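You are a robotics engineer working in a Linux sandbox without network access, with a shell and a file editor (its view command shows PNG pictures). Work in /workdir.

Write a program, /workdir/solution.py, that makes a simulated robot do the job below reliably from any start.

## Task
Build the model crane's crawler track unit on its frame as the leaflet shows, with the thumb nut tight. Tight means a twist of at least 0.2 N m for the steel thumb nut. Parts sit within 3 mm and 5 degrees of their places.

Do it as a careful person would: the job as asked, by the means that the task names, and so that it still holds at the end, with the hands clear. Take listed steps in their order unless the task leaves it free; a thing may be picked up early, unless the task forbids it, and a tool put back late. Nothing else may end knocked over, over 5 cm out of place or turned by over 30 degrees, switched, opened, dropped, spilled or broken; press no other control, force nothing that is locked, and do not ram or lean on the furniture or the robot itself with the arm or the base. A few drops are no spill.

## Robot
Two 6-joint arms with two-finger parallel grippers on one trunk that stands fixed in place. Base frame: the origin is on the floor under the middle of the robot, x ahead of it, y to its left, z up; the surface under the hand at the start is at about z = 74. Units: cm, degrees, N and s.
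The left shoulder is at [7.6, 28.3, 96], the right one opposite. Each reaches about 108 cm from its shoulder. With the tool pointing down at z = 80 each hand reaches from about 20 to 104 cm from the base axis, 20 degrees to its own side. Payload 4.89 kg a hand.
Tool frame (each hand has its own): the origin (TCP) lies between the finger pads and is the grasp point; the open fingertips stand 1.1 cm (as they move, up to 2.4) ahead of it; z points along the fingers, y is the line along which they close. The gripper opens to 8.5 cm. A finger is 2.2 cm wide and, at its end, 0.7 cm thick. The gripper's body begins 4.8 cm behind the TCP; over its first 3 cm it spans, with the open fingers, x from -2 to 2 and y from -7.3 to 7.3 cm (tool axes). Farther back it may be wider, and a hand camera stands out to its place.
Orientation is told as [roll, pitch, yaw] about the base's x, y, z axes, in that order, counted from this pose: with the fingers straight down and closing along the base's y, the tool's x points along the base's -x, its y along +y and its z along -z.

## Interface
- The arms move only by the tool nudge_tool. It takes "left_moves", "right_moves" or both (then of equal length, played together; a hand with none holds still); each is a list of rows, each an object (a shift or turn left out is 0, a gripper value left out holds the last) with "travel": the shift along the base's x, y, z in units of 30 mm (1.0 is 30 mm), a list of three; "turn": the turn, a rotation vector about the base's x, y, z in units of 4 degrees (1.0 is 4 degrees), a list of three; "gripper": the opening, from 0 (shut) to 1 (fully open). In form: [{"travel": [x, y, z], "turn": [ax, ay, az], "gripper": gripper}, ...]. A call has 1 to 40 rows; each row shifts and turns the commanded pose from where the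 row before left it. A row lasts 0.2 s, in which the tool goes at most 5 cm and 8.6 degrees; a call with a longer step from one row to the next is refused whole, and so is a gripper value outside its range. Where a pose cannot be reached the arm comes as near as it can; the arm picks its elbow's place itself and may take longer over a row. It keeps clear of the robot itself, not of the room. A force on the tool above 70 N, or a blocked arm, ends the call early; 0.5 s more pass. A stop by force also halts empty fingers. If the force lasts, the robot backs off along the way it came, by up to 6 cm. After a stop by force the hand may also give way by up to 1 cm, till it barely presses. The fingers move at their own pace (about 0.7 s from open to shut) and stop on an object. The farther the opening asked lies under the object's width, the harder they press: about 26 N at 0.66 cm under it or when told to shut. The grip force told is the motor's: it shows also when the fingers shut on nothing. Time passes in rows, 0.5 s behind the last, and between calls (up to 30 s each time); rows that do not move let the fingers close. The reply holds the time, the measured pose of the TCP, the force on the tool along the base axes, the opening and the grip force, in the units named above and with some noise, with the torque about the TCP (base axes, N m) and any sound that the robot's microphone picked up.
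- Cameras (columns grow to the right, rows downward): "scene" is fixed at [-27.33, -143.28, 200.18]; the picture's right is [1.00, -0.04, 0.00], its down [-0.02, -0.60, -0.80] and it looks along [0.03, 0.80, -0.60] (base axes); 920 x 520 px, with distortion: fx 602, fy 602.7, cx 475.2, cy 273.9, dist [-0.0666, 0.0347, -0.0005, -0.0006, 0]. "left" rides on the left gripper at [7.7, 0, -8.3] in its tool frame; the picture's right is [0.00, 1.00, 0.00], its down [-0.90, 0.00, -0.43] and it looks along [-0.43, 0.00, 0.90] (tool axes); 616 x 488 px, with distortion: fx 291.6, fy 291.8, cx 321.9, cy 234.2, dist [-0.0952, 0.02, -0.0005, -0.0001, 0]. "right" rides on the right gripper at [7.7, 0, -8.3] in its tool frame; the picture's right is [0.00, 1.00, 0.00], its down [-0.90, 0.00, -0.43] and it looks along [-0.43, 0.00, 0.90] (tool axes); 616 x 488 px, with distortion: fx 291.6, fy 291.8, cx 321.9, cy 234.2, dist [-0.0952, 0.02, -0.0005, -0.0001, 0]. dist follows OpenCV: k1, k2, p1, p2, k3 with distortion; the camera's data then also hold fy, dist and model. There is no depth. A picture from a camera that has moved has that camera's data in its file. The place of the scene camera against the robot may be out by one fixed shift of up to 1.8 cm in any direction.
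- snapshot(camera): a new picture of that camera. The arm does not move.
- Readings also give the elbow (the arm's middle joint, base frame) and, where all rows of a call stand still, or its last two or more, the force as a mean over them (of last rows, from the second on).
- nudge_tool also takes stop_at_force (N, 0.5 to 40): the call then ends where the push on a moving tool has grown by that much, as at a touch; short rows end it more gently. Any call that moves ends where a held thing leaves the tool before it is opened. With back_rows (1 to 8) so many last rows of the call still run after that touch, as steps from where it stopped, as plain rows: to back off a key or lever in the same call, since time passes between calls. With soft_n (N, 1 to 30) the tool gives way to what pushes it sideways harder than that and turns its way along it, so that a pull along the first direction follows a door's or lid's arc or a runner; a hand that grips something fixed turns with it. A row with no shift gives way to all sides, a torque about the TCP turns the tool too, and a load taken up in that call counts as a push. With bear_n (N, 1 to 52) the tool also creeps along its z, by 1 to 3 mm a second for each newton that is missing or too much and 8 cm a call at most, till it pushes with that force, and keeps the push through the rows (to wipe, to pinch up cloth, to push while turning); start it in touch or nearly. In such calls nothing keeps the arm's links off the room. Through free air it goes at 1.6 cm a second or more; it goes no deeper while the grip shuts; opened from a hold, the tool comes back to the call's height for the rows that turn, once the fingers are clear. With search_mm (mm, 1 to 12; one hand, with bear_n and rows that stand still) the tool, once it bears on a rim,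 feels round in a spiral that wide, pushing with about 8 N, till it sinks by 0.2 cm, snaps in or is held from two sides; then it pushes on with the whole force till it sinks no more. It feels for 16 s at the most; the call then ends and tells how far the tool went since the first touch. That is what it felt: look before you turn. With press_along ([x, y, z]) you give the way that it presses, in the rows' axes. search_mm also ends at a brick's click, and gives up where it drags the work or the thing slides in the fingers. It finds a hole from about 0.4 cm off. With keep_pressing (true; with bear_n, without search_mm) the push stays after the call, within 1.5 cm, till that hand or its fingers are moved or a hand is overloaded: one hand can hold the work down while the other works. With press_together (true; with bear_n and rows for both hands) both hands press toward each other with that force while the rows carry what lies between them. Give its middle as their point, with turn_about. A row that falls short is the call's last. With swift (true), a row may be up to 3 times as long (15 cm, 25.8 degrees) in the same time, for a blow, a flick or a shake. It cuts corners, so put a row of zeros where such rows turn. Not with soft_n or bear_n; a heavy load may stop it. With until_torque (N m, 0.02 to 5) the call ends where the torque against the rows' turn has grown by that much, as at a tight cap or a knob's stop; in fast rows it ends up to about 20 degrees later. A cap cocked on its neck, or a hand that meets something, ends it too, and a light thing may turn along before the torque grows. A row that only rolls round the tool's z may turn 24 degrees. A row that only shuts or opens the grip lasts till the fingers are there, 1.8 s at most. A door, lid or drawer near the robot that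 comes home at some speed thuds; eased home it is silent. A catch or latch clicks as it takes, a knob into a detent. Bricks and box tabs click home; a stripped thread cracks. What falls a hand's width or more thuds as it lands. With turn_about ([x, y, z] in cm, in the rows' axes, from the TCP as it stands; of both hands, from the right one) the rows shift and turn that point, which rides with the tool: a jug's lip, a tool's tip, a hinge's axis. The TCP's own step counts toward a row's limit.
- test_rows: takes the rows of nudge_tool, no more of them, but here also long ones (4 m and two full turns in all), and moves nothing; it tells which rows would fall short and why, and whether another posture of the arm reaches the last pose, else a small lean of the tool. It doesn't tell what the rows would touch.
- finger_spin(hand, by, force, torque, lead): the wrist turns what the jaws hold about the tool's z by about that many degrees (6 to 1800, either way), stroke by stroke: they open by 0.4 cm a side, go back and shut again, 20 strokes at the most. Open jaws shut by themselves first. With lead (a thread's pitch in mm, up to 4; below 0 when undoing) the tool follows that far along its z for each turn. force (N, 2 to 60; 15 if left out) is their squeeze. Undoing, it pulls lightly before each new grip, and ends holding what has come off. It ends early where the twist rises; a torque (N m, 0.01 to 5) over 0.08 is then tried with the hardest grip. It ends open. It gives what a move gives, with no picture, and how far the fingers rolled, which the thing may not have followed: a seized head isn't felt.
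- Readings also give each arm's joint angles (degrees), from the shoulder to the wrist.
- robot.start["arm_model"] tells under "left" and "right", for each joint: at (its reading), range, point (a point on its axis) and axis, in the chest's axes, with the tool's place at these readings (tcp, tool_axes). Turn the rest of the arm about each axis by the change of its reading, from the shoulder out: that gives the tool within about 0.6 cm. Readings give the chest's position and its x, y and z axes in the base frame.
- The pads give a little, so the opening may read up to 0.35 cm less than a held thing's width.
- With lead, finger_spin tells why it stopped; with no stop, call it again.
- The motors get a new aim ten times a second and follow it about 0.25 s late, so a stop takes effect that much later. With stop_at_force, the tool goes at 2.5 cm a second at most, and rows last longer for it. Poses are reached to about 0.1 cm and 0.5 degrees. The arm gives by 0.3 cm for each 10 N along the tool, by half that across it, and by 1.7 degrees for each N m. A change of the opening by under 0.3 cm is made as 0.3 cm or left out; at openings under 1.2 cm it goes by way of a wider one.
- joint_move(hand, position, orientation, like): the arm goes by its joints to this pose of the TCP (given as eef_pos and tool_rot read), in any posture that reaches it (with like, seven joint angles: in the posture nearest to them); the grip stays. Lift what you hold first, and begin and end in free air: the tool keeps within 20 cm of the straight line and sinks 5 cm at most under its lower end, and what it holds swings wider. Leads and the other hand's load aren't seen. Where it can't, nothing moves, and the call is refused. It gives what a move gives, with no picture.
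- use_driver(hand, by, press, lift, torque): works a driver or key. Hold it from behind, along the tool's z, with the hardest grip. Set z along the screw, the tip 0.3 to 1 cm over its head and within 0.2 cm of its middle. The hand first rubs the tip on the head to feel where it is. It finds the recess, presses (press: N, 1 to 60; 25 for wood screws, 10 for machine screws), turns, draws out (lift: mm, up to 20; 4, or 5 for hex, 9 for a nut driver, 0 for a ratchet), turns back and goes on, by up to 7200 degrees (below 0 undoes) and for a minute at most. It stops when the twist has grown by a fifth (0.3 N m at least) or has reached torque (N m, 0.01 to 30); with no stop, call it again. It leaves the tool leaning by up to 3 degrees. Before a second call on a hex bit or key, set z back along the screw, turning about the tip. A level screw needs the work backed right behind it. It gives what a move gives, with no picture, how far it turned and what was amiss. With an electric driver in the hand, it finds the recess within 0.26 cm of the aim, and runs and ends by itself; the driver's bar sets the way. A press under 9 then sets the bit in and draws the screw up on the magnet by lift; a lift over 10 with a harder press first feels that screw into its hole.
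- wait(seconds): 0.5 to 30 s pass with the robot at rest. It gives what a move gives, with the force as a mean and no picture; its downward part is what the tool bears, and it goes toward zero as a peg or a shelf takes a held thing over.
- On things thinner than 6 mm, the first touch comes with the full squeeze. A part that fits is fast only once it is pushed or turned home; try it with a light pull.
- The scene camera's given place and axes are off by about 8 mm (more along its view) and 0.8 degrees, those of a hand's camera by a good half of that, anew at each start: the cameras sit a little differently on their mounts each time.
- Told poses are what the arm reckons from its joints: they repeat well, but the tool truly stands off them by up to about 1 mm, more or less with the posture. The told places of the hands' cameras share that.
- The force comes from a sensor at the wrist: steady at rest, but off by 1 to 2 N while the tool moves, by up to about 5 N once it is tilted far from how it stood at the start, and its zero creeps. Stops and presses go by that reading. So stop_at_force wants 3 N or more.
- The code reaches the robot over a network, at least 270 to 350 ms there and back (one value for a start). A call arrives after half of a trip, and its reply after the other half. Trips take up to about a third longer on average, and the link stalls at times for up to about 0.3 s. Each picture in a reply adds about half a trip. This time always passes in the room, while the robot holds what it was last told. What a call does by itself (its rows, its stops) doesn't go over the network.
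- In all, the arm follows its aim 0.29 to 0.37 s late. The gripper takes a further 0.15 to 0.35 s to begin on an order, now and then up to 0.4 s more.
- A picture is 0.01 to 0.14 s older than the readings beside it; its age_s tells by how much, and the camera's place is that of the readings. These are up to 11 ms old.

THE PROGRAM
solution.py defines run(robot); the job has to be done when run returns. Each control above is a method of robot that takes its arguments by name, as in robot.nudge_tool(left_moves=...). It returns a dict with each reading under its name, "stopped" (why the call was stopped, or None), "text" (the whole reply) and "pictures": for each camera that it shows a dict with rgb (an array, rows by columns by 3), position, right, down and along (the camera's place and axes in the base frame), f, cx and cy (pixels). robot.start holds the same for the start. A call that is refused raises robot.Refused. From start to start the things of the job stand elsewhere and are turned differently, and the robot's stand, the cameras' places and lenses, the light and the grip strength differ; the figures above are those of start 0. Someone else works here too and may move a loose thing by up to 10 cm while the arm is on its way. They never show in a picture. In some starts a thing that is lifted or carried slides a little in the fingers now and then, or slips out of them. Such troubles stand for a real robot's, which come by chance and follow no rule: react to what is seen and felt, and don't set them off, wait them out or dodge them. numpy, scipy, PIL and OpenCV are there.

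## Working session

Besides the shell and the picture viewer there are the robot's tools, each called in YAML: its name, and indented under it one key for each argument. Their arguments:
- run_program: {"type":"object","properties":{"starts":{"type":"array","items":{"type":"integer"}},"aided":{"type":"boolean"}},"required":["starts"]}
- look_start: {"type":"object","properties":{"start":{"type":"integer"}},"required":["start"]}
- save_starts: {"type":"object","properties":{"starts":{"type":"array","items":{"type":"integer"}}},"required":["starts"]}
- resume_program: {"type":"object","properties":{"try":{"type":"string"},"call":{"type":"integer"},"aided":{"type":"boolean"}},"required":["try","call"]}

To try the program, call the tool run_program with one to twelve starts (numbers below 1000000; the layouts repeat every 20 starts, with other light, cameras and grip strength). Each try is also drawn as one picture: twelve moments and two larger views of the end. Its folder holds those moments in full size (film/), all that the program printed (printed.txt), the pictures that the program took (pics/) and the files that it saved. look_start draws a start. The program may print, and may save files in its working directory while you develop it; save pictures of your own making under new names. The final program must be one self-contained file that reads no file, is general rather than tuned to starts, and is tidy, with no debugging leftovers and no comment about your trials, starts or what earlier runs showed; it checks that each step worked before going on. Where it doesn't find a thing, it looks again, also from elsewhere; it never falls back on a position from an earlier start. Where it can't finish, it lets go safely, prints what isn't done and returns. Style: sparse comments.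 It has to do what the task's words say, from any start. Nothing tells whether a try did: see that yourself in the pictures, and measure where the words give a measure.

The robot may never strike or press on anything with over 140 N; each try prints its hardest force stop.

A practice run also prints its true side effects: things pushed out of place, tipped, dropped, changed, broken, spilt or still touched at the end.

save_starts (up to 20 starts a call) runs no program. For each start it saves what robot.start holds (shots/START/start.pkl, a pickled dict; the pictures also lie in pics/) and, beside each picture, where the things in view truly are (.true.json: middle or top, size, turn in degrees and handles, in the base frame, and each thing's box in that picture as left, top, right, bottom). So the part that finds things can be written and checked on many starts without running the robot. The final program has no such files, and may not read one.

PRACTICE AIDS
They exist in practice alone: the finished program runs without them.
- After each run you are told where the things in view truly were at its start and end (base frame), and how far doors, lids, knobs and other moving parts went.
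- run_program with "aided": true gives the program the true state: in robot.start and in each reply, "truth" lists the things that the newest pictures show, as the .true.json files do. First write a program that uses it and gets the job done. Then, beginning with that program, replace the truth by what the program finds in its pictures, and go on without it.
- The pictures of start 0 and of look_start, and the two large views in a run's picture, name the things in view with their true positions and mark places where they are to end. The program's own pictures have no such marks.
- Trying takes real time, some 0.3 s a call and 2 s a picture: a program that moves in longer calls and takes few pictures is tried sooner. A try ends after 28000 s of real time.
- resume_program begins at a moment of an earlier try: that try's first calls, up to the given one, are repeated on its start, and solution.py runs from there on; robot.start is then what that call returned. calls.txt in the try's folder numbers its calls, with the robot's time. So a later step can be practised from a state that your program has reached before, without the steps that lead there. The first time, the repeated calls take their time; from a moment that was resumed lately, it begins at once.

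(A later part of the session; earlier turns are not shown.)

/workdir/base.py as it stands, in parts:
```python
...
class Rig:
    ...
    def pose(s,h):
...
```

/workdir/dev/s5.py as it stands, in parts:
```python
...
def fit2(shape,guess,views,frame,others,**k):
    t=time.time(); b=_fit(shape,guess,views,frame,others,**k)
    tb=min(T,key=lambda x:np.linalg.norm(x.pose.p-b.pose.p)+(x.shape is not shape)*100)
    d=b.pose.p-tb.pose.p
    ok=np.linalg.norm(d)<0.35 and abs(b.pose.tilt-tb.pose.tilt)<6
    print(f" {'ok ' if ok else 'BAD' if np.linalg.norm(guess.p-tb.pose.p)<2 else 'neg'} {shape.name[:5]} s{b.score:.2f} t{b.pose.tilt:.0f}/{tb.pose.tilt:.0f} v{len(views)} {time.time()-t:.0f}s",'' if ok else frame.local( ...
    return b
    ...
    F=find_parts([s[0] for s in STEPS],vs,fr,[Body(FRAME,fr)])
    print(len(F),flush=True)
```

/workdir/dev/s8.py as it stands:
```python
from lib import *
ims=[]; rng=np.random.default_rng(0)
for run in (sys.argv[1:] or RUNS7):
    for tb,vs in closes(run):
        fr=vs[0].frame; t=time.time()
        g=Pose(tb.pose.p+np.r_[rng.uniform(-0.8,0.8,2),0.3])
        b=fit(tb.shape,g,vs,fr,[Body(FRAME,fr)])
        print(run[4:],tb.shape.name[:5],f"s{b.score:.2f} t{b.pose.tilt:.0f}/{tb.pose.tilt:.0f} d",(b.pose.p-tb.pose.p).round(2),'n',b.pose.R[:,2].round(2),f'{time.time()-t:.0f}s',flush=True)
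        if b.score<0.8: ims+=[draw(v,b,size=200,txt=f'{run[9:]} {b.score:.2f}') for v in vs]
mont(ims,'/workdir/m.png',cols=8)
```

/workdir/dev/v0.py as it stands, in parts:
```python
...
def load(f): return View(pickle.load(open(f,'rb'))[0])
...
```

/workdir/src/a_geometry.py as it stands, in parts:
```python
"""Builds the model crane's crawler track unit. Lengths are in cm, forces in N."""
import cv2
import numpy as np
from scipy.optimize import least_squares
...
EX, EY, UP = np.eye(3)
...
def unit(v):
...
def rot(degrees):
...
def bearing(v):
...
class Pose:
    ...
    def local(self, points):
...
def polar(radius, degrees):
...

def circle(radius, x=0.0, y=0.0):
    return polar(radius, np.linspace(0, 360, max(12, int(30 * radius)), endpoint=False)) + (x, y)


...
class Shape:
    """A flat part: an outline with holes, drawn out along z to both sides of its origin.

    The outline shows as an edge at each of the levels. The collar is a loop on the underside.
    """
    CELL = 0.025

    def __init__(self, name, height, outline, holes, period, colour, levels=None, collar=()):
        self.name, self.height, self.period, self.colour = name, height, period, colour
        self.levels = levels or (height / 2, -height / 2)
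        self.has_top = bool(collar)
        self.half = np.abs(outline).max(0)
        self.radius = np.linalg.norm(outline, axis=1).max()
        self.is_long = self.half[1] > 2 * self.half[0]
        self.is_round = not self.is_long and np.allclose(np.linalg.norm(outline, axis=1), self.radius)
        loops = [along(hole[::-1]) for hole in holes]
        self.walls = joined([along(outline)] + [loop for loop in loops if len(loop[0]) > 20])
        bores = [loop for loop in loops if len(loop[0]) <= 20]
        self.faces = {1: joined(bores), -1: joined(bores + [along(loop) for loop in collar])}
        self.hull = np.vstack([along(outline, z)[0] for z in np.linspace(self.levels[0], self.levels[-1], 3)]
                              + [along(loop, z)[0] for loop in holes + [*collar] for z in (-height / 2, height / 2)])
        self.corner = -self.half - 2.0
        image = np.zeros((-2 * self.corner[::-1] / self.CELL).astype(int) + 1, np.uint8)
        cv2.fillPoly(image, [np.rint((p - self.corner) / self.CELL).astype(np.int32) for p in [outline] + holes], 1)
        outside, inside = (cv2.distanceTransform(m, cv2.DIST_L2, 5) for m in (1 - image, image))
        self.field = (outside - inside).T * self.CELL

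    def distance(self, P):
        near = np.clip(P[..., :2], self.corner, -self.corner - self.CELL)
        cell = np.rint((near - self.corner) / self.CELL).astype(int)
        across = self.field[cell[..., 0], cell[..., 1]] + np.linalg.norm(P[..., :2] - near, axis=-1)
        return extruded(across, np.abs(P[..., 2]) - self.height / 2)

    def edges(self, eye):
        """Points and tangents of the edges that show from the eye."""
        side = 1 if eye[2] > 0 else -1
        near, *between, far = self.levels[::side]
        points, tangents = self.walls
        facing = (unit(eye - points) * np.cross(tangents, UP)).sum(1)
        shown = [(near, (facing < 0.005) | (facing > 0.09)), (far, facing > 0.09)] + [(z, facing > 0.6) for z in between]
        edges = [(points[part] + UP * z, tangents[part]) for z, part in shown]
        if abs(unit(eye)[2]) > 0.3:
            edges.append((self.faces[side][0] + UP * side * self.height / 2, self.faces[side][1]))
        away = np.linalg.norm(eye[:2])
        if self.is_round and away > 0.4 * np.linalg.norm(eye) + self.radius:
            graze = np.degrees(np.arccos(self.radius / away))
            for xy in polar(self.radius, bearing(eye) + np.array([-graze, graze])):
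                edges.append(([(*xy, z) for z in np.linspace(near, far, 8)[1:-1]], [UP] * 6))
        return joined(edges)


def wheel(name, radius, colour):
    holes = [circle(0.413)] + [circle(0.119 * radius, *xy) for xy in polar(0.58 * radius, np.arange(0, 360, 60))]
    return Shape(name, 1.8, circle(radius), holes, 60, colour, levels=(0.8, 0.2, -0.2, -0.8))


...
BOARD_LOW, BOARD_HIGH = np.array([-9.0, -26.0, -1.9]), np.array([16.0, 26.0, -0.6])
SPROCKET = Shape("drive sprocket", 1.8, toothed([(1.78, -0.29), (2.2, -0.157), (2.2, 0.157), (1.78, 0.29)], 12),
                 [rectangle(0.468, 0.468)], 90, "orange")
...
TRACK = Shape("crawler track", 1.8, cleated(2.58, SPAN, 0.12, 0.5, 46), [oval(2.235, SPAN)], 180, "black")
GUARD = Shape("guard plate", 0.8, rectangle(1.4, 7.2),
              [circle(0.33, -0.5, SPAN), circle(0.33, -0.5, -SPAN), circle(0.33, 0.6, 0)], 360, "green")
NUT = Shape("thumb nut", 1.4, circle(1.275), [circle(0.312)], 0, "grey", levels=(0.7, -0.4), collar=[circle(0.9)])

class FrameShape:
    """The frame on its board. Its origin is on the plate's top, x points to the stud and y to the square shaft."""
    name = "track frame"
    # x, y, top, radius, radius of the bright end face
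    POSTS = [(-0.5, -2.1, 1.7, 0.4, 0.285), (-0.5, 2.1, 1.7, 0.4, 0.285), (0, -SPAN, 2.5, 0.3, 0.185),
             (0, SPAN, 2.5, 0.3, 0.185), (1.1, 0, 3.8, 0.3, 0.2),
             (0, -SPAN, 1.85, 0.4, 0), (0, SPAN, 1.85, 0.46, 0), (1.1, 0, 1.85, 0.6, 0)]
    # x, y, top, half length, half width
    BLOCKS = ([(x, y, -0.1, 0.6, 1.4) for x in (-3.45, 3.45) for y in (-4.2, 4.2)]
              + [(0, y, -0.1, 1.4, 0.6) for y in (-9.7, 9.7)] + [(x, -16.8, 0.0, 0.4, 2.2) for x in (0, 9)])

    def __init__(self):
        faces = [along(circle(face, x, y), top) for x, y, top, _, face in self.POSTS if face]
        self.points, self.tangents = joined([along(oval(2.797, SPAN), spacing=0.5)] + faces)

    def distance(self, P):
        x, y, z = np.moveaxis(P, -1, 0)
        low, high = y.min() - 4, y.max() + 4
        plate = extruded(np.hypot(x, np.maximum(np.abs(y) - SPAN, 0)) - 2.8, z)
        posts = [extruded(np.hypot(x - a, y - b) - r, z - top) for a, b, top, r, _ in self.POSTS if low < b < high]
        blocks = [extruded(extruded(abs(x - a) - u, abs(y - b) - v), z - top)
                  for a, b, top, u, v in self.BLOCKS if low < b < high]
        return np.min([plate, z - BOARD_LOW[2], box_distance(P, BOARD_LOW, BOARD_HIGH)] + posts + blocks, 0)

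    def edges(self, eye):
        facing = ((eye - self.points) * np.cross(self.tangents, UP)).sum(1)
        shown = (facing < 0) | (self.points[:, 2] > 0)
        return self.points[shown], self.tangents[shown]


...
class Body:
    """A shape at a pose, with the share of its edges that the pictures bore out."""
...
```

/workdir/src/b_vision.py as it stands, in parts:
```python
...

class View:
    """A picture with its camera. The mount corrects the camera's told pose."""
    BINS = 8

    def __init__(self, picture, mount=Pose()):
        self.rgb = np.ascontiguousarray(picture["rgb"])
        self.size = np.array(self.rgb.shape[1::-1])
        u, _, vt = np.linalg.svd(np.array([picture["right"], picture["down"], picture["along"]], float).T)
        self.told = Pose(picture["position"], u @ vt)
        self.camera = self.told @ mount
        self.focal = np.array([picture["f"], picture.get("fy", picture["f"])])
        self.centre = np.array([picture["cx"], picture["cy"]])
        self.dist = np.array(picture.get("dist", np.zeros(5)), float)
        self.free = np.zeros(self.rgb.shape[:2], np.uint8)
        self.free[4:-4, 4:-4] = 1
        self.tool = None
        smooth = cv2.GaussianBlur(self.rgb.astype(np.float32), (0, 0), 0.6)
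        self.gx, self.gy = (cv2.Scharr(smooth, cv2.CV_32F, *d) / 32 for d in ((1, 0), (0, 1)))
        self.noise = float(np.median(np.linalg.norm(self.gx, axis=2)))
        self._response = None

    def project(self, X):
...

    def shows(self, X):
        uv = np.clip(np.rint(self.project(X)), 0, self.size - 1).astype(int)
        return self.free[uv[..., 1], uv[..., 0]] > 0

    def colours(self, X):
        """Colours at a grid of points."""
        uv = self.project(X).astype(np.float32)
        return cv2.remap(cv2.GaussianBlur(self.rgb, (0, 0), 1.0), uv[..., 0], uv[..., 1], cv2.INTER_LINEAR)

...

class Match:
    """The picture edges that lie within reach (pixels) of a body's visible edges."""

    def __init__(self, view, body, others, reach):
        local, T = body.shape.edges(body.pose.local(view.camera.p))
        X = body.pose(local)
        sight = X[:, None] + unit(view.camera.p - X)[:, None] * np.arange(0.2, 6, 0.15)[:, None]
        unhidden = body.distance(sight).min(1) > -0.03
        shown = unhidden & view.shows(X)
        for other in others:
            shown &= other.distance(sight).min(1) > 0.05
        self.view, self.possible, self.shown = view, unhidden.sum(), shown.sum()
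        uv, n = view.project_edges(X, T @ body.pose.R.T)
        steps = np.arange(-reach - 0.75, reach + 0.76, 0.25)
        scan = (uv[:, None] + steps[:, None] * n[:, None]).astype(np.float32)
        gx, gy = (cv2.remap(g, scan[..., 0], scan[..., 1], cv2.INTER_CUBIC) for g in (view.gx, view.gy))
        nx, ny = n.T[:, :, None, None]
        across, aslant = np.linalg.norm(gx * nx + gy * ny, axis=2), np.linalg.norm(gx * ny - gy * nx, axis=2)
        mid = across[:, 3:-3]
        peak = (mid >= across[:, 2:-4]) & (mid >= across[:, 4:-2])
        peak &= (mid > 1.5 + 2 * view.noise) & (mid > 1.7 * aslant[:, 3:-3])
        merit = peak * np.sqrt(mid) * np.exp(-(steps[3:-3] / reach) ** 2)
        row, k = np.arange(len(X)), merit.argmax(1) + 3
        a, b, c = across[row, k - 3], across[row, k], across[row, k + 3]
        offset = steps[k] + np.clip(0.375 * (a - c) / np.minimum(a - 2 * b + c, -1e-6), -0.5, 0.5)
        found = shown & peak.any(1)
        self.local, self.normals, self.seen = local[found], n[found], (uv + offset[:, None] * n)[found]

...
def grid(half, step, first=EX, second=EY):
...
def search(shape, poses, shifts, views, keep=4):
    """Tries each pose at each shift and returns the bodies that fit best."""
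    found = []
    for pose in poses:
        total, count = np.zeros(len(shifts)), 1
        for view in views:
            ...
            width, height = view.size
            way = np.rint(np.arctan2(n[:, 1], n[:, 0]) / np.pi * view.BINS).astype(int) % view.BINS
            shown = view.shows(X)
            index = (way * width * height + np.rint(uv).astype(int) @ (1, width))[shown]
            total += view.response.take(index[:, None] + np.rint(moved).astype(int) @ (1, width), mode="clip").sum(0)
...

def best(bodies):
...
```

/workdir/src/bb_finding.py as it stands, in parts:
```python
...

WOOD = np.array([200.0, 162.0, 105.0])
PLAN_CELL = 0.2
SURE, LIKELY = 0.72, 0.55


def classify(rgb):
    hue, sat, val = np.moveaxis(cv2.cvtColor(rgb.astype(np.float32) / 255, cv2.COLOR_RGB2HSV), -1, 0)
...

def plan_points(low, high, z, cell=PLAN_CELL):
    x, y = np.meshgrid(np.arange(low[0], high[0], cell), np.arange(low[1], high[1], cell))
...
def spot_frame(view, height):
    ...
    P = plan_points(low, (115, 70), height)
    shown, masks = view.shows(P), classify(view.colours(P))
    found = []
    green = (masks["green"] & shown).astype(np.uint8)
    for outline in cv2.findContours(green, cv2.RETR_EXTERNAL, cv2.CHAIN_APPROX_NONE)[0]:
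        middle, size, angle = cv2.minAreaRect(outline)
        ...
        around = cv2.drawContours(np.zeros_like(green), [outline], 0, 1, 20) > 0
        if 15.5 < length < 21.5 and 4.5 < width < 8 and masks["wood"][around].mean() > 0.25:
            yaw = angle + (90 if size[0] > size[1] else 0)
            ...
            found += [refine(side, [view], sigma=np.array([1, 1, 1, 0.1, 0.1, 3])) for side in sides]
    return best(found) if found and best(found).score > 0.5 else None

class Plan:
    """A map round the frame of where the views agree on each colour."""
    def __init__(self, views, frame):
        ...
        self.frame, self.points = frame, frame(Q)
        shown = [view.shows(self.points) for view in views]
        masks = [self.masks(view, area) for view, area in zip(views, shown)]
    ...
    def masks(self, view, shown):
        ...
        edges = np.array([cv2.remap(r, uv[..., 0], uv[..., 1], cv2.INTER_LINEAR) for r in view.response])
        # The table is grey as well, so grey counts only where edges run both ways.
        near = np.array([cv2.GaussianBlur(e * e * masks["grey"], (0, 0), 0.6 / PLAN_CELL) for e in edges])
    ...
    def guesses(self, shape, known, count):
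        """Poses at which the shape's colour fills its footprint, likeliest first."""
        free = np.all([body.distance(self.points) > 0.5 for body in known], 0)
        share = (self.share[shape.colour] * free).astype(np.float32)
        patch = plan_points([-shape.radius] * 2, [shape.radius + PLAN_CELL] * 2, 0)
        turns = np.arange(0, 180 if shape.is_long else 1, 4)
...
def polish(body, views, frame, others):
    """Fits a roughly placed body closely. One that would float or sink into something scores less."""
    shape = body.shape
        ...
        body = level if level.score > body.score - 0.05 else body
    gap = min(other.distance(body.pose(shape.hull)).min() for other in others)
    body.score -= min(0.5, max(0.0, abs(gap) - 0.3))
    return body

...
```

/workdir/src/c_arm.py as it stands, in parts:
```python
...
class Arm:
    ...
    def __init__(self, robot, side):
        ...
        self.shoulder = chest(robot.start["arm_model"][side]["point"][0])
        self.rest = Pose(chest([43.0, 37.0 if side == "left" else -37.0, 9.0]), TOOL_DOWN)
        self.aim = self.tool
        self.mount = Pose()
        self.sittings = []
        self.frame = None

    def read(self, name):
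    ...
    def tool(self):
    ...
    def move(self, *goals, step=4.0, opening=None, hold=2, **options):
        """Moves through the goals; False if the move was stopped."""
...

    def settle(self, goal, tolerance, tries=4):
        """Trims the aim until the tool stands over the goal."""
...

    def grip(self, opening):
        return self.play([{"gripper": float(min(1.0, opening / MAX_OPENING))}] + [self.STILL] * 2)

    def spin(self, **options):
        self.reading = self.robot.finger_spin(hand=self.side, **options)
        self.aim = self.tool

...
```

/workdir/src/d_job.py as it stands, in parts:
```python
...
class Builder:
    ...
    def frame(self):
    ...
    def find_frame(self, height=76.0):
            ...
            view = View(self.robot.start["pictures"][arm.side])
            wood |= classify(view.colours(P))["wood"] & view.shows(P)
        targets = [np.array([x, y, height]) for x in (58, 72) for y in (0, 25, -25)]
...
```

View /workdir/m.png

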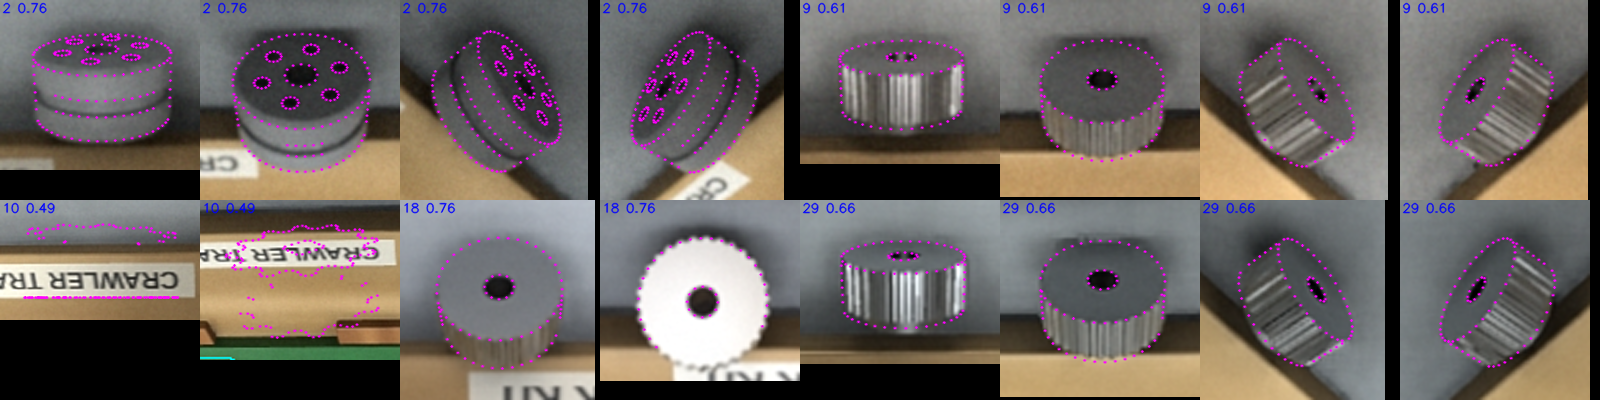

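```bash
cd /workdir && python3 - <<'EOF'
s=open('src/a_geometry.py').read()
s=s.replace('''import cv2
''','''from functools import cached_property

import cv2
''',1)
s=s.replace('''def circle(radius, x=0.0, y=0.0):
    return polar(radius, np.linspace(0, 360, max(12, int(30 * radius)), endpoint=False)) + (x, y)''','''def circle(radius, x=0.0, y=0.0, sides=12):
    return polar(radius, np.linspace(0, 360, max(sides, int(30 * radius)), endpoint=False)) + (x, y)''')
s=s.replace('''[circle(0.312)], 0, "grey", levels=(0.7, -0.4), collar''','''[circle(0.312, sides=20)], 0, "grey",
            levels=(0.7, -0.4), collar''')
s=s.replace("levels=(0.8, 0.2, -0.2, -0.8))","levels=(0.8, -0.8))")
s=s.replace("near, *between, far =","near, far =").replace(" + [(z, facing > 0.6) for z in between]","")
s=s.replace("The outline shows as an edge at each of the levels.","The outline shows as an edge at the two levels.")
open('src/a_geometry.py','w').write(s)

f=open('src/bb_finding.py').read()
a=f.index('def classify'); b=f.index('def plan_points')
cl=f[a:b]; f=f[:a]+f[b:]
f=f.replace('WOOD = np.array([200.0, 162.0, 105.0])\n','')
s=open('src/b_vision.py').read()
s=s.replace('class View:','WOOD = np.array([200.0, 162.0, 105.0])\n\n\n'+cl+'class View:')
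s=s.replace('        self._response = None\n','')
a=s.index('    def colours('); b=s.index('class Match')
s=s[:a]+'''    @cached_property
    def colours(self):
        """A mask for each colour, with the light judged from the wood in the picture."""
        rgb = cv2.GaussianBlur(self.rgb, (0, 0), 1.0)
        wood = classify(rgb)["wood"]
        return classify(rgb * WOOD / np.median(rgb[wood], 0) if wood.mean() > 0.03 else rgb)

    @cached_property
    def response(self):
        """For each direction, how clearly an edge runs that way near each pixel."""
        xx, xy, yy = ((a * b).sum(2) for a, b in ((self.gx, self.gx), (self.gx, self.gy), (self.gy, self.gy)))
        strength = np.sqrt(xx + yy)
        crest = (strength / (cv2.dilate(strength, np.ones((3, 3))) + 1e-3)) ** 4
        weight = np.clip((strength - 2 * self.noise) / (4 + 2 * self.noise), 0, 1) * crest * self.free
        angle = 0.5 * np.arctan2(2 * xy, xx - yy)
        maps = [weight * np.cos(angle - np.pi * k / self.BINS) ** 8 for k in range(self.BINS)]
        return np.array([cv2.GaussianBlur(cv2.dilate(m, np.ones((3, 3))), (0, 0), 0.8) for m in maps])


'''+s[b:]
s=s.replace('''    def shows(self, X):
        uv = np.clip(np.rint(self.project(X)), 0, self.size - 1).astype(int)
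        return self.free[uv[..., 1], uv[..., 0]] > 0
''','''    def pixels(self, X):
        uv = np.clip(np.rint(self.project(X)), 0, self.size - 1).astype(int)
        return uv[..., 1], uv[..., 0]

    def shows(self, X):
        return self.free[self.pixels(X)] > 0
''')
open('src/b_vision.py','w').write(s)

f=f.replace('''    shown, masks = view.shows(P), classify(view.colours(P))
    found = []
    green = (masks["green"] & shown).astype(np.uint8)
''','''    green, wood = ((view.colours[colour] * view.free)[view.pixels(P)] for colour in ("green", "wood"))
    found = []
''').replace('masks["wood"][around]','wood[around]')
a=f.index('        shown = [view.shows(self.points)'); b=f.index('        # The table is grey')
f=f[:a]+'''        masks = [self.masks(view) for view in views]
        count = np.maximum(sum(view.shows(self.points) * 1.0 for view in views), 1.5)
        self.share = {colour: sum(m[colour] for m in masks) / count for colour in masks[0]}

    def masks(self, view):
        pixels = view.pixels(self.points)
        masks = {colour: (mask * view.free)[pixels] for colour, mask in view.colours.items()}
        edges = np.array([response[pixels] for response in view.response])
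'''+f[b:]
f=f.replace('''One that would float or sink into something scores less.''','''It scores less if it is of the wrong colour, floats or sinks in.''')
f=f.replace('''    body.score -= min(0.5, max(0.0, abs(gap) - 0.3))
''','''    inside = body.pose(shape.walls[0] - 0.2 * np.cross(shape.walls[1], UP))
    tint = max(view.colours[shape.colour][view.pixels(inside)].mean() for view in views)
    body.score -= min(0.5, max(0.0, abs(gap) - 0.3)) + 0.5 * max(0.0, 0.6 - tint)
''')
open('src/bb_finding.py','w').write(f)
s=open('src/d_job.py').read()
s=s.replace('''classify(view.colours(P))["wood"] & view.shows(P)''','''view.colours["wood"][view.pixels(P)] & view.shows(P)''')
open('src/d_job.py','w').write(s)
EOF
cd dev; python3 - <<'EOF'
s=open('s5.py').read()
a=s.index('    print(f" {'); b=s.index('    return b')
s=s[:a]+'''    print(f" {'' if ok else 'BAD' if np.linalg.norm(guess.p-tb.pose.p)<2 else '~'}{shape.name[0]}{b.score*100:.0f}"+('' if ok or b.score<0.5 else f"@{frame.local(b.pose.p).round(1)}t{b.pose.tilt:.0f}"),end='')
'''+s[b:]
s=s.replace("print(len(F),","print(' n',len(F),")
open('s5.py','w').write(s)
EOF
(python3 s8.py | awk '{printf "%s ", $3}' > /tmp/o8) & time python3 s5.py; cat /tmp/o8
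```

```text
start1: c71 c72 c72 g86 d79 i92 r80 r85 ~t39 ~t63@[-8.1 -2.5  0.8]t83 ~t37 t77 n 7
start2: c67 c66 c67 g82 d84 i85 r72 BADr64@[-9.8  6.5  0. ]t88 ~r62@[-9.8  6.5  0. ]t88 ~r57@[-8.3  1.3  1. ]t84 ~r64@[-9.8  7.9  0.9]t88 ~r45 ~r44 r80 ~t65@[-9.7  5.2  0.5]t87 ~t70@[-9.7  7.9  0.4]t88 ~t47 ~t68@[-8.2  0.6  0.7]t83 ~t65@[-9.7  5.2  0.5]t87 ~t67@[-8.2  2.8  0.8]t83 ~t13 t74 n 7
start3: c68 c68 c68 g94 d84 i93 r90 r81 ~t62@[-8.1  2.7  0.7]t83 ~t64@[-8.  -2.7  0.7]t86 t82 n 7
start4: c64 c64 c64 g93 d72 i88 BADr41 r82 BADr41 ~r49 r84 ~t69@[-9.8 -7.   0.4]t86 ~t34 ~t69@[-9.8 -7.   0.4]t87 ~t56@[-8.3 -2.6  0.8]t84 ~t61@[-8.1  1.   1. ]t87 ~t33 ~t55@[-8.3 -2.6  0.8]t84 ~t64@[-8.1  2.9  0.8]t89 n 7
start8: c63 c63 c63 g93 d68 d67 d67 i79 r81 r76 ~t45 t76 n 7
start9: c61 c61 c63 g87 d71 d71 d70 i91 r79 r78 BADt47 ~t59@[-8.1  1.4  0.9]t89 ~t60@[-8.   2.7  0.8]t89 BADt60@[ -9.7 -11.5  -0.1]t88 ~t-14 ~t59@[-9.7 -4.7 -0.2]t88 ~t51@[12.9 32.2 -0.6]t45 ~t37 n 7
start10: c64 c64 c64 g83 d67 d67 d66 i83 r81 r80 ~t48 ~t32 t68 ~t60@[-8.1  1.6  1.1]t89 ~t17 ~t65@[-7.8  0.9  0.9]t89 ~t41 ~t67@[-8.1  0.9  0.9]t89 n 7
start15: c67 c67 c67 g86 d91 i96 r81 r80 ~t54@[-8.  -0.5  1.1]t89 ~t67@[-8.2 -1.7  0.9]t84 ~t61@[-7.9  2.7  0.8]t84 t86 n 7
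start17: c56 c56 c56 g89 d78 i86 r81 r76 t77 n 7
start18: c75 g90 d89 i98 r85 r81 t82 n 7
start19: c75 g91 d87 i91 r91 r87 ~t73@[-8.3 -2.5  0.8]t83 n 7
start29: c74 g83 d87 i92 r81 r86 BADt48 ~t49 ~t55@[-8.1  2.7  0.7]t80 ~t0 BADt44 ~t46 ~t48 ~t31 n 6
s0.89 s0.89 s0.87 s0.93 s0.94 s0.85 s0.76 s0.86 s0.92 s0.81 s0.89 s0.85 s0.93 s0.90 s0.87 s0.64 s0.86 s0.19 s0.87 s0.82 s0.86 s0.87 s0.91 s0.82 s0.85 s0.90 s0.70 
real	6m45.919s
user	8m3.321s
sys	0m1.182s
```

```bash
cd /workdir && python3 - <<'EOF'
s=open('src/a_geometry.py').read()
s=s.replace('''    name = "track frame"
''','''    name, colour = "track frame", "green"
''')
s=s.replace('''        self.is_long = self.half''','''        self.width = 2 * self.half[0]
        self.is_long = self.half''')
s=s.replace('''    def distance(self, P):
        return self.shape.distance(self.pose.local(P))
''','''    def distance(self, P):
        return self.shape.distance(self.pose.local(P))

    def on(self, carrier):
        return Body(self.shape, carrier @ self.pose, self.score)
''')
open('src/a_geometry.py','w').write(s)
s=open('src/b_vision.py').read()
s=s.replace('''    @cached_property
    def colours''','''    def faces(self, pose):
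        """A part seen edge on is two lines, which prove nothing."""
        return abs(unit(self.camera.p - pose.p) @ pose.R[:, 2]) > 0.2

    @cached_property
    def colours''')
s=s.replace("shown = unhidden & view.shows(X)","shown = unhidden & view.shows(X) & view.faces(body.pose)")
s=s.replace("            shown = view.shows(X)\n","            shown = view.shows(X) & view.faces(pose)\n")
open('src/b_vision.py','w').write(s)

f=open('src/bb_finding.py').read()
f=f.replace('''        free = np.all([body.distance(self.points) > 0.5 for body in known], 0)
        share = (self.share[shape.colour] * free).astype(np.float32)
''','''        share = self.share[shape.colour].astype(np.float32)
        for body in known:
            if body.shape.colour == shape.colour:
                share[body.distance(self.points) < 0.7] = 0
''')
a=f.index('    gap = min(other'); 
f=f[:a]+'''    gap = clearance(body.pose(shape.hull), others).min()
    inside = body.pose(shape.walls[0] - 0.2 * np.cross(shape.walls[1], UP))
    tint = max(view.colours[shape.colour][view.pixels(inside)].mean() for view in views)
    body.score -= np.clip(abs(gap) - 0.3, 0, 0.5) + 0.5 * max(0.0, 0.6 - tint) + (clearance(inside, others) < 0).mean()
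    return body


def clearance(P, bodies):
    return np.min([body.distance(P) for body in bodies], 0)


def fit(shape, guess, views, frame, others, enough=SURE):
    """Finds how a part lies near the guess: as guessed, flat, leaning, on its rim or upside down."""
    def resting(turns):
        return [frame @ Pose(middle + UP * (z - (shape.hull @ R[2]).min()), R) for R in turns for z in levels]

    def bears(level):
        below, above = (clearance(frame(middle + grid(3.0, 0.3) + UP * (level + z)), others) for z in (-0.25, 0.25))
        return ((below < 0) & (above > 0)).any()

    middle = frame.local(guess.p) * (1, 1, 0)
    levels = [z for z in (BOARD_LOW[2], BOARD_HIGH[2], 0, TRACK.height, TRACK.height + GUARD.height) if bears(z)]
    spin = bearing(frame.R.T @ guess.R[:, 0])
    spins = spin + np.arange(-10, 11, 2) if shape.is_long else np.arange(0, min(shape.period, 60) + 1, 7.5)
    stages = [([guess] + resting([rot(UP * a) for a in spins]), 1)]
    if shape.is_long:
        leans = [rot([tip, roll, 0]) for tip in range(-20, 21, 5) for roll in (-30, -15, 0, 15, 30)] + [rot(EY * 90)]
        stages.append((resting([rot(UP * a) @ lean for a in spins[1::2] for lean in leans]), 3))
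    else:
        spins = (0, 10, 20) if shape is SPROCKET else (0,)
        for tilts in (20, 32, 44, 58), (90, 180):
            leans = [rot([*polar(tilt, way), 0]) for tilt in tilts for way in range(0, 360, 10 if tilt == 90 else 30)]
            stages.append((resting([lean @ rot(UP * a) for a in spins for lean in leans]), 3))
    found = []
    for poses, keep in stages:
        found += [polish(body, views, frame, others) for body in search(shape, poses, grid(1.5, 0.1), views, keep)]
        if best(found).score > enough:
            break
    return best(found)


def nearest_views(views, point, count=4):
    around = point + grid(1.0, 1.0)
    showing = [view for view in views if view.shows(around).mean() > 0.6]
    return sorted(showing, key=lambda view: np.linalg.norm(view.camera.p - point))[:count]


def find_parts(shapes, views, frame, known):
    """Returns the parts that were found, and the doubtful sightings."""
    plan, found, doubtful = Plan(views, frame), [], []
    for shape in sorted(shapes, key=lambda shape: -shape.radius):
        count, enough = (7, SURE) if shape.colour == "grey" else (3, LIKELY)
        tried = []
        for guess in plan.guesses(shape, known + found, count):
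            near = nearest_views(views, guess.p)
            if near:
                tried.append(fit(shape, guess, near, frame, known + found, enough))
                if tried[-1].score > enough:
                    break
        tried.sort(key=lambda body: -body.score)
        if tried and tried[0].score > LIKELY:
            found.append(tried.pop(0))
        doubtful += tried[:3]
    return found, doubtful

'''
f=f.replace("SURE, LIKELY = 0.72, 0.55","SURE, LIKELY = 0.7, 0.5")
open('src/bb_finding.py','w').write(f)

s=open('src/c_arm.py').read()
a=s.index('    def settle('); b=s.index('    def grip(')
s=s[:a]+'''    def trim(self, goal):
        """Corrects the aim once if the tool stands beside the goal."""
        off = goal.p - self.tool.p
        if 0.06 < np.linalg.norm(np.cross(off, goal.R[:, 2])) < 0.5:
            self.move(self.aim + off)

    def feel(self, shift, step):
        """Moves by the shift or until a touch."""
        goal, force = self.aim + shift, self.force
        for _ in range(3):
            if self.move(goal, step=step, stop_at_force=6) or np.linalg.norm(self.force - force) > 1.5:
                break

'''+s[b:]
s=s.replace('''        self.aim = self.tool

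    def look(''','''        self.aim = self.tool
        return "torque asked" in self.reading["text"]

    def look(''')
s=s.replace('''    def spin(self, **options):
''','''    def spin(self, **options):
        """True if the twist rose to the torque asked for."""
''')
s=s.replace('''[43.0, 37.0 if side == "left" else -37.0, 9.0]''','''[42.0, 45.0 if side == "left" else -45.0, 9.0]''')
open('src/c_arm.py','w').write(s)
EOF
grep -h "finge" runs/006_start7/log.txt | cut -c1-420 | head -8; grep -h "search_mm" runs/006_start7/log.txt | cut -c1-520 | head -4;  grep -h "stop_at_force" runs/006_start7/log.txt | grep -i "grew\|rose\|touch" | cut -c1-420 | head -5
```

```text
[233 608]   . finge r {'hand': 'right', 'by': 400, 'lead': 1.0, 'torque': 0.35} [68.7, -3.4, 81.67] [-1.0, -0.2, -11.0] F [-0.3, -0.1, -0.3] M [-0.01, -0.04, 0.02] w 3.84 0.0  ['fingers rolled: 400.0', 'strokes: 4']
[235 639]   . finge r {'hand': 'right', 'by': 400, 'lead': 1.0, 'torque': 0.35} [68.69, -3.36, 81.6] [-1.5, -1.2, -50.9] F [0.1, -0.1, -0.2] M [-0.01, 0.02, 0.01] w 3.84 0.0  ['fingers rolled: 400.0', 'strokes: 4']
[237 670]   . finge r {'hand': 'right', 'by': 400, 'lead': 1.0, 'torque': 0.35} [68.66, -3.31, 81.58] [-1.0, -2.5, -91.4] F [0.1, 0.1, -0.1] M [-0.02, 0.03, 0.01] w 3.84 0.1  ['fingers rolled: 400.0', 'strokes: 3']
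[239 702]   . finge r {'hand': 'right', 'by': 400, 'lead': 1.0, 'torque': 0.35} [68.62, -3.35, 81.55] [0.7, -2.3, -131.6] F [0.0, 0.1, -0.1] M [-0.01, 0.01, 0.01] w 3.84 0.1  ['fingers rolled: 400.0', 'strokes: 3']
[241 743]   . finge r {'hand': 'right', 'by': 400, 'lead': 1.0, 'torque': 0.35} [68.67, -3.34, 81.5] [-3.0, 1.7, 8.6] F [-0.3, -0.3, -0.5] M [0.02, -0.03, 0.02] w 3.84 0.1  ['fingers rolled: 400.0', 'strokes: 4']
[243 771]   . finge r {'hand': 'right', 'by': 400, 'lead': 1.0, 'torque': 0.35} [68.68, -3.32, 81.52] [-0.9, 3.5, 51.5] F [-0.2, 0.0, -0.1] M [-0.02, -0.02, 0.01] w 3.84 0.0 the twist at the wrist rose to the torque asked for ['fingers rolled: 186.0', 'strokes: 4', 'stopped: the twist at the wrist rose to the torque asked for']
[50 126]   . nudge r {'bear_n': 8, 'search_mm': 2} [67.6, 2.91, 78.37] [0.0, 0.2, 104.8] F [0.0, 0.2, 0.9] M [0.02, 0.03, 0.0] w 4.32 38.6 stopped in row 10 (right hand): it sank and bears again, or is held from two sides; the commanded pose is now the measured one ['the right tool went since the first touch: [-0.1, -0.05, -1.76]', 'stopped in row 10 (right hand): it sank and bears again, or is held from two sides; the commanded pose is now the measured one']
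[56 158]   . nudge r {'bear_n': 8, 'search_mm': 2} [67.45, 2.84, 78.38] [-0.4, -0.3, 105.6] F [2.5, 3.9, 7.4] M [-0.06, 0.07, 0.04] w 4.32 38.5  ['the right tool went since the first touch: [-0.15, -0.04, 0.0]']
[67 197]   . nudge r {'bear_n': 8, 'search_mm': 2} [67.41, 2.79, 78.36] [-0.2, -0.5, 104.7] F [0.8, 1.1, 1.0] M [-0.01, 0.0, 0.01] w 4.32 38.2 stopped in row 10 (right hand): it sank and bears again, or is held from two sides; the commanded pose is now the measured one ['the right tool went since the first touch: [-0.07, -0.02, 0.01]', 'stopped in row 10 (right hand): it sank and bears again, or is held from two sides; the commanded pose is now the measured one']
[107 286]   . nudge l {'bear_n': 8, 'search_mm': 2} [67.04, -1.29, 78.47] [0.4, -0.4, -79.9] F [-0.2, -0.4, 1.4] M [-0.01, 0.04, 0.01] w 3.32 39.0 stopped in row 10 (left hand): it sank and bears again, or is held from two sides; the commanded pose is now the measured one ['the left tool went since the first touch: [-0.05, -0.06, -1.7]', 'stopped in row 10 (left hand): it sank and bears again, or is held from two sides; the commanded pose is now the measured one']
```

```bash
cd /workdir && python3 - <<'EOF'
import pickle
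s=pickle.load(open('shots/0/start.pkl','rb'))
for k,v in s['arm_model']['left'].items(): print(k,v)
EOF
grep -h test_rows runs/*/log.txt runs/*/printed.txt | head -5 | cut -c1-400
```

```text
at [-6.45, 16.75, 0.0, 84.48, 101.2, 89.99, -6.46]
range [[-170.0, 170.0], [-95.0, 112.0], [0.0, 0.0], [2.0, 164.0], [-66.0, 273.0], [-170.0, 170.0], [-175.0, 175.0]]
point [[6.0, 42.0, 0.0], [7.55, 28.29, 0.0], [7.55, 28.29, 0.0], [18.25, 42.68, 40.7], [56.45, 47.0, 33.06], [57.88, 34.38, 33.06], [67.81, 35.5, 23.06]]
axis [[0.0, 0.0, -1.0], [-0.1124, 0.9937, 0.0], [0.0, 0.0, 0.0], [-0.1124, 0.9937, 0.0], [0.1124, -0.9937, 0.0], [0.9937, 0.1124, -0.0004], [0.0004, 0.0002, 1.0]]
slides [False, False, False, False, False, False, False]
tcp [67.81, 35.5, 8.85]
tool_axes [[-1.0, 0.0001, 0.0004], [0.0001, 1.0, -0.0002], [-0.0004, -0.0002, -1.0]]
```

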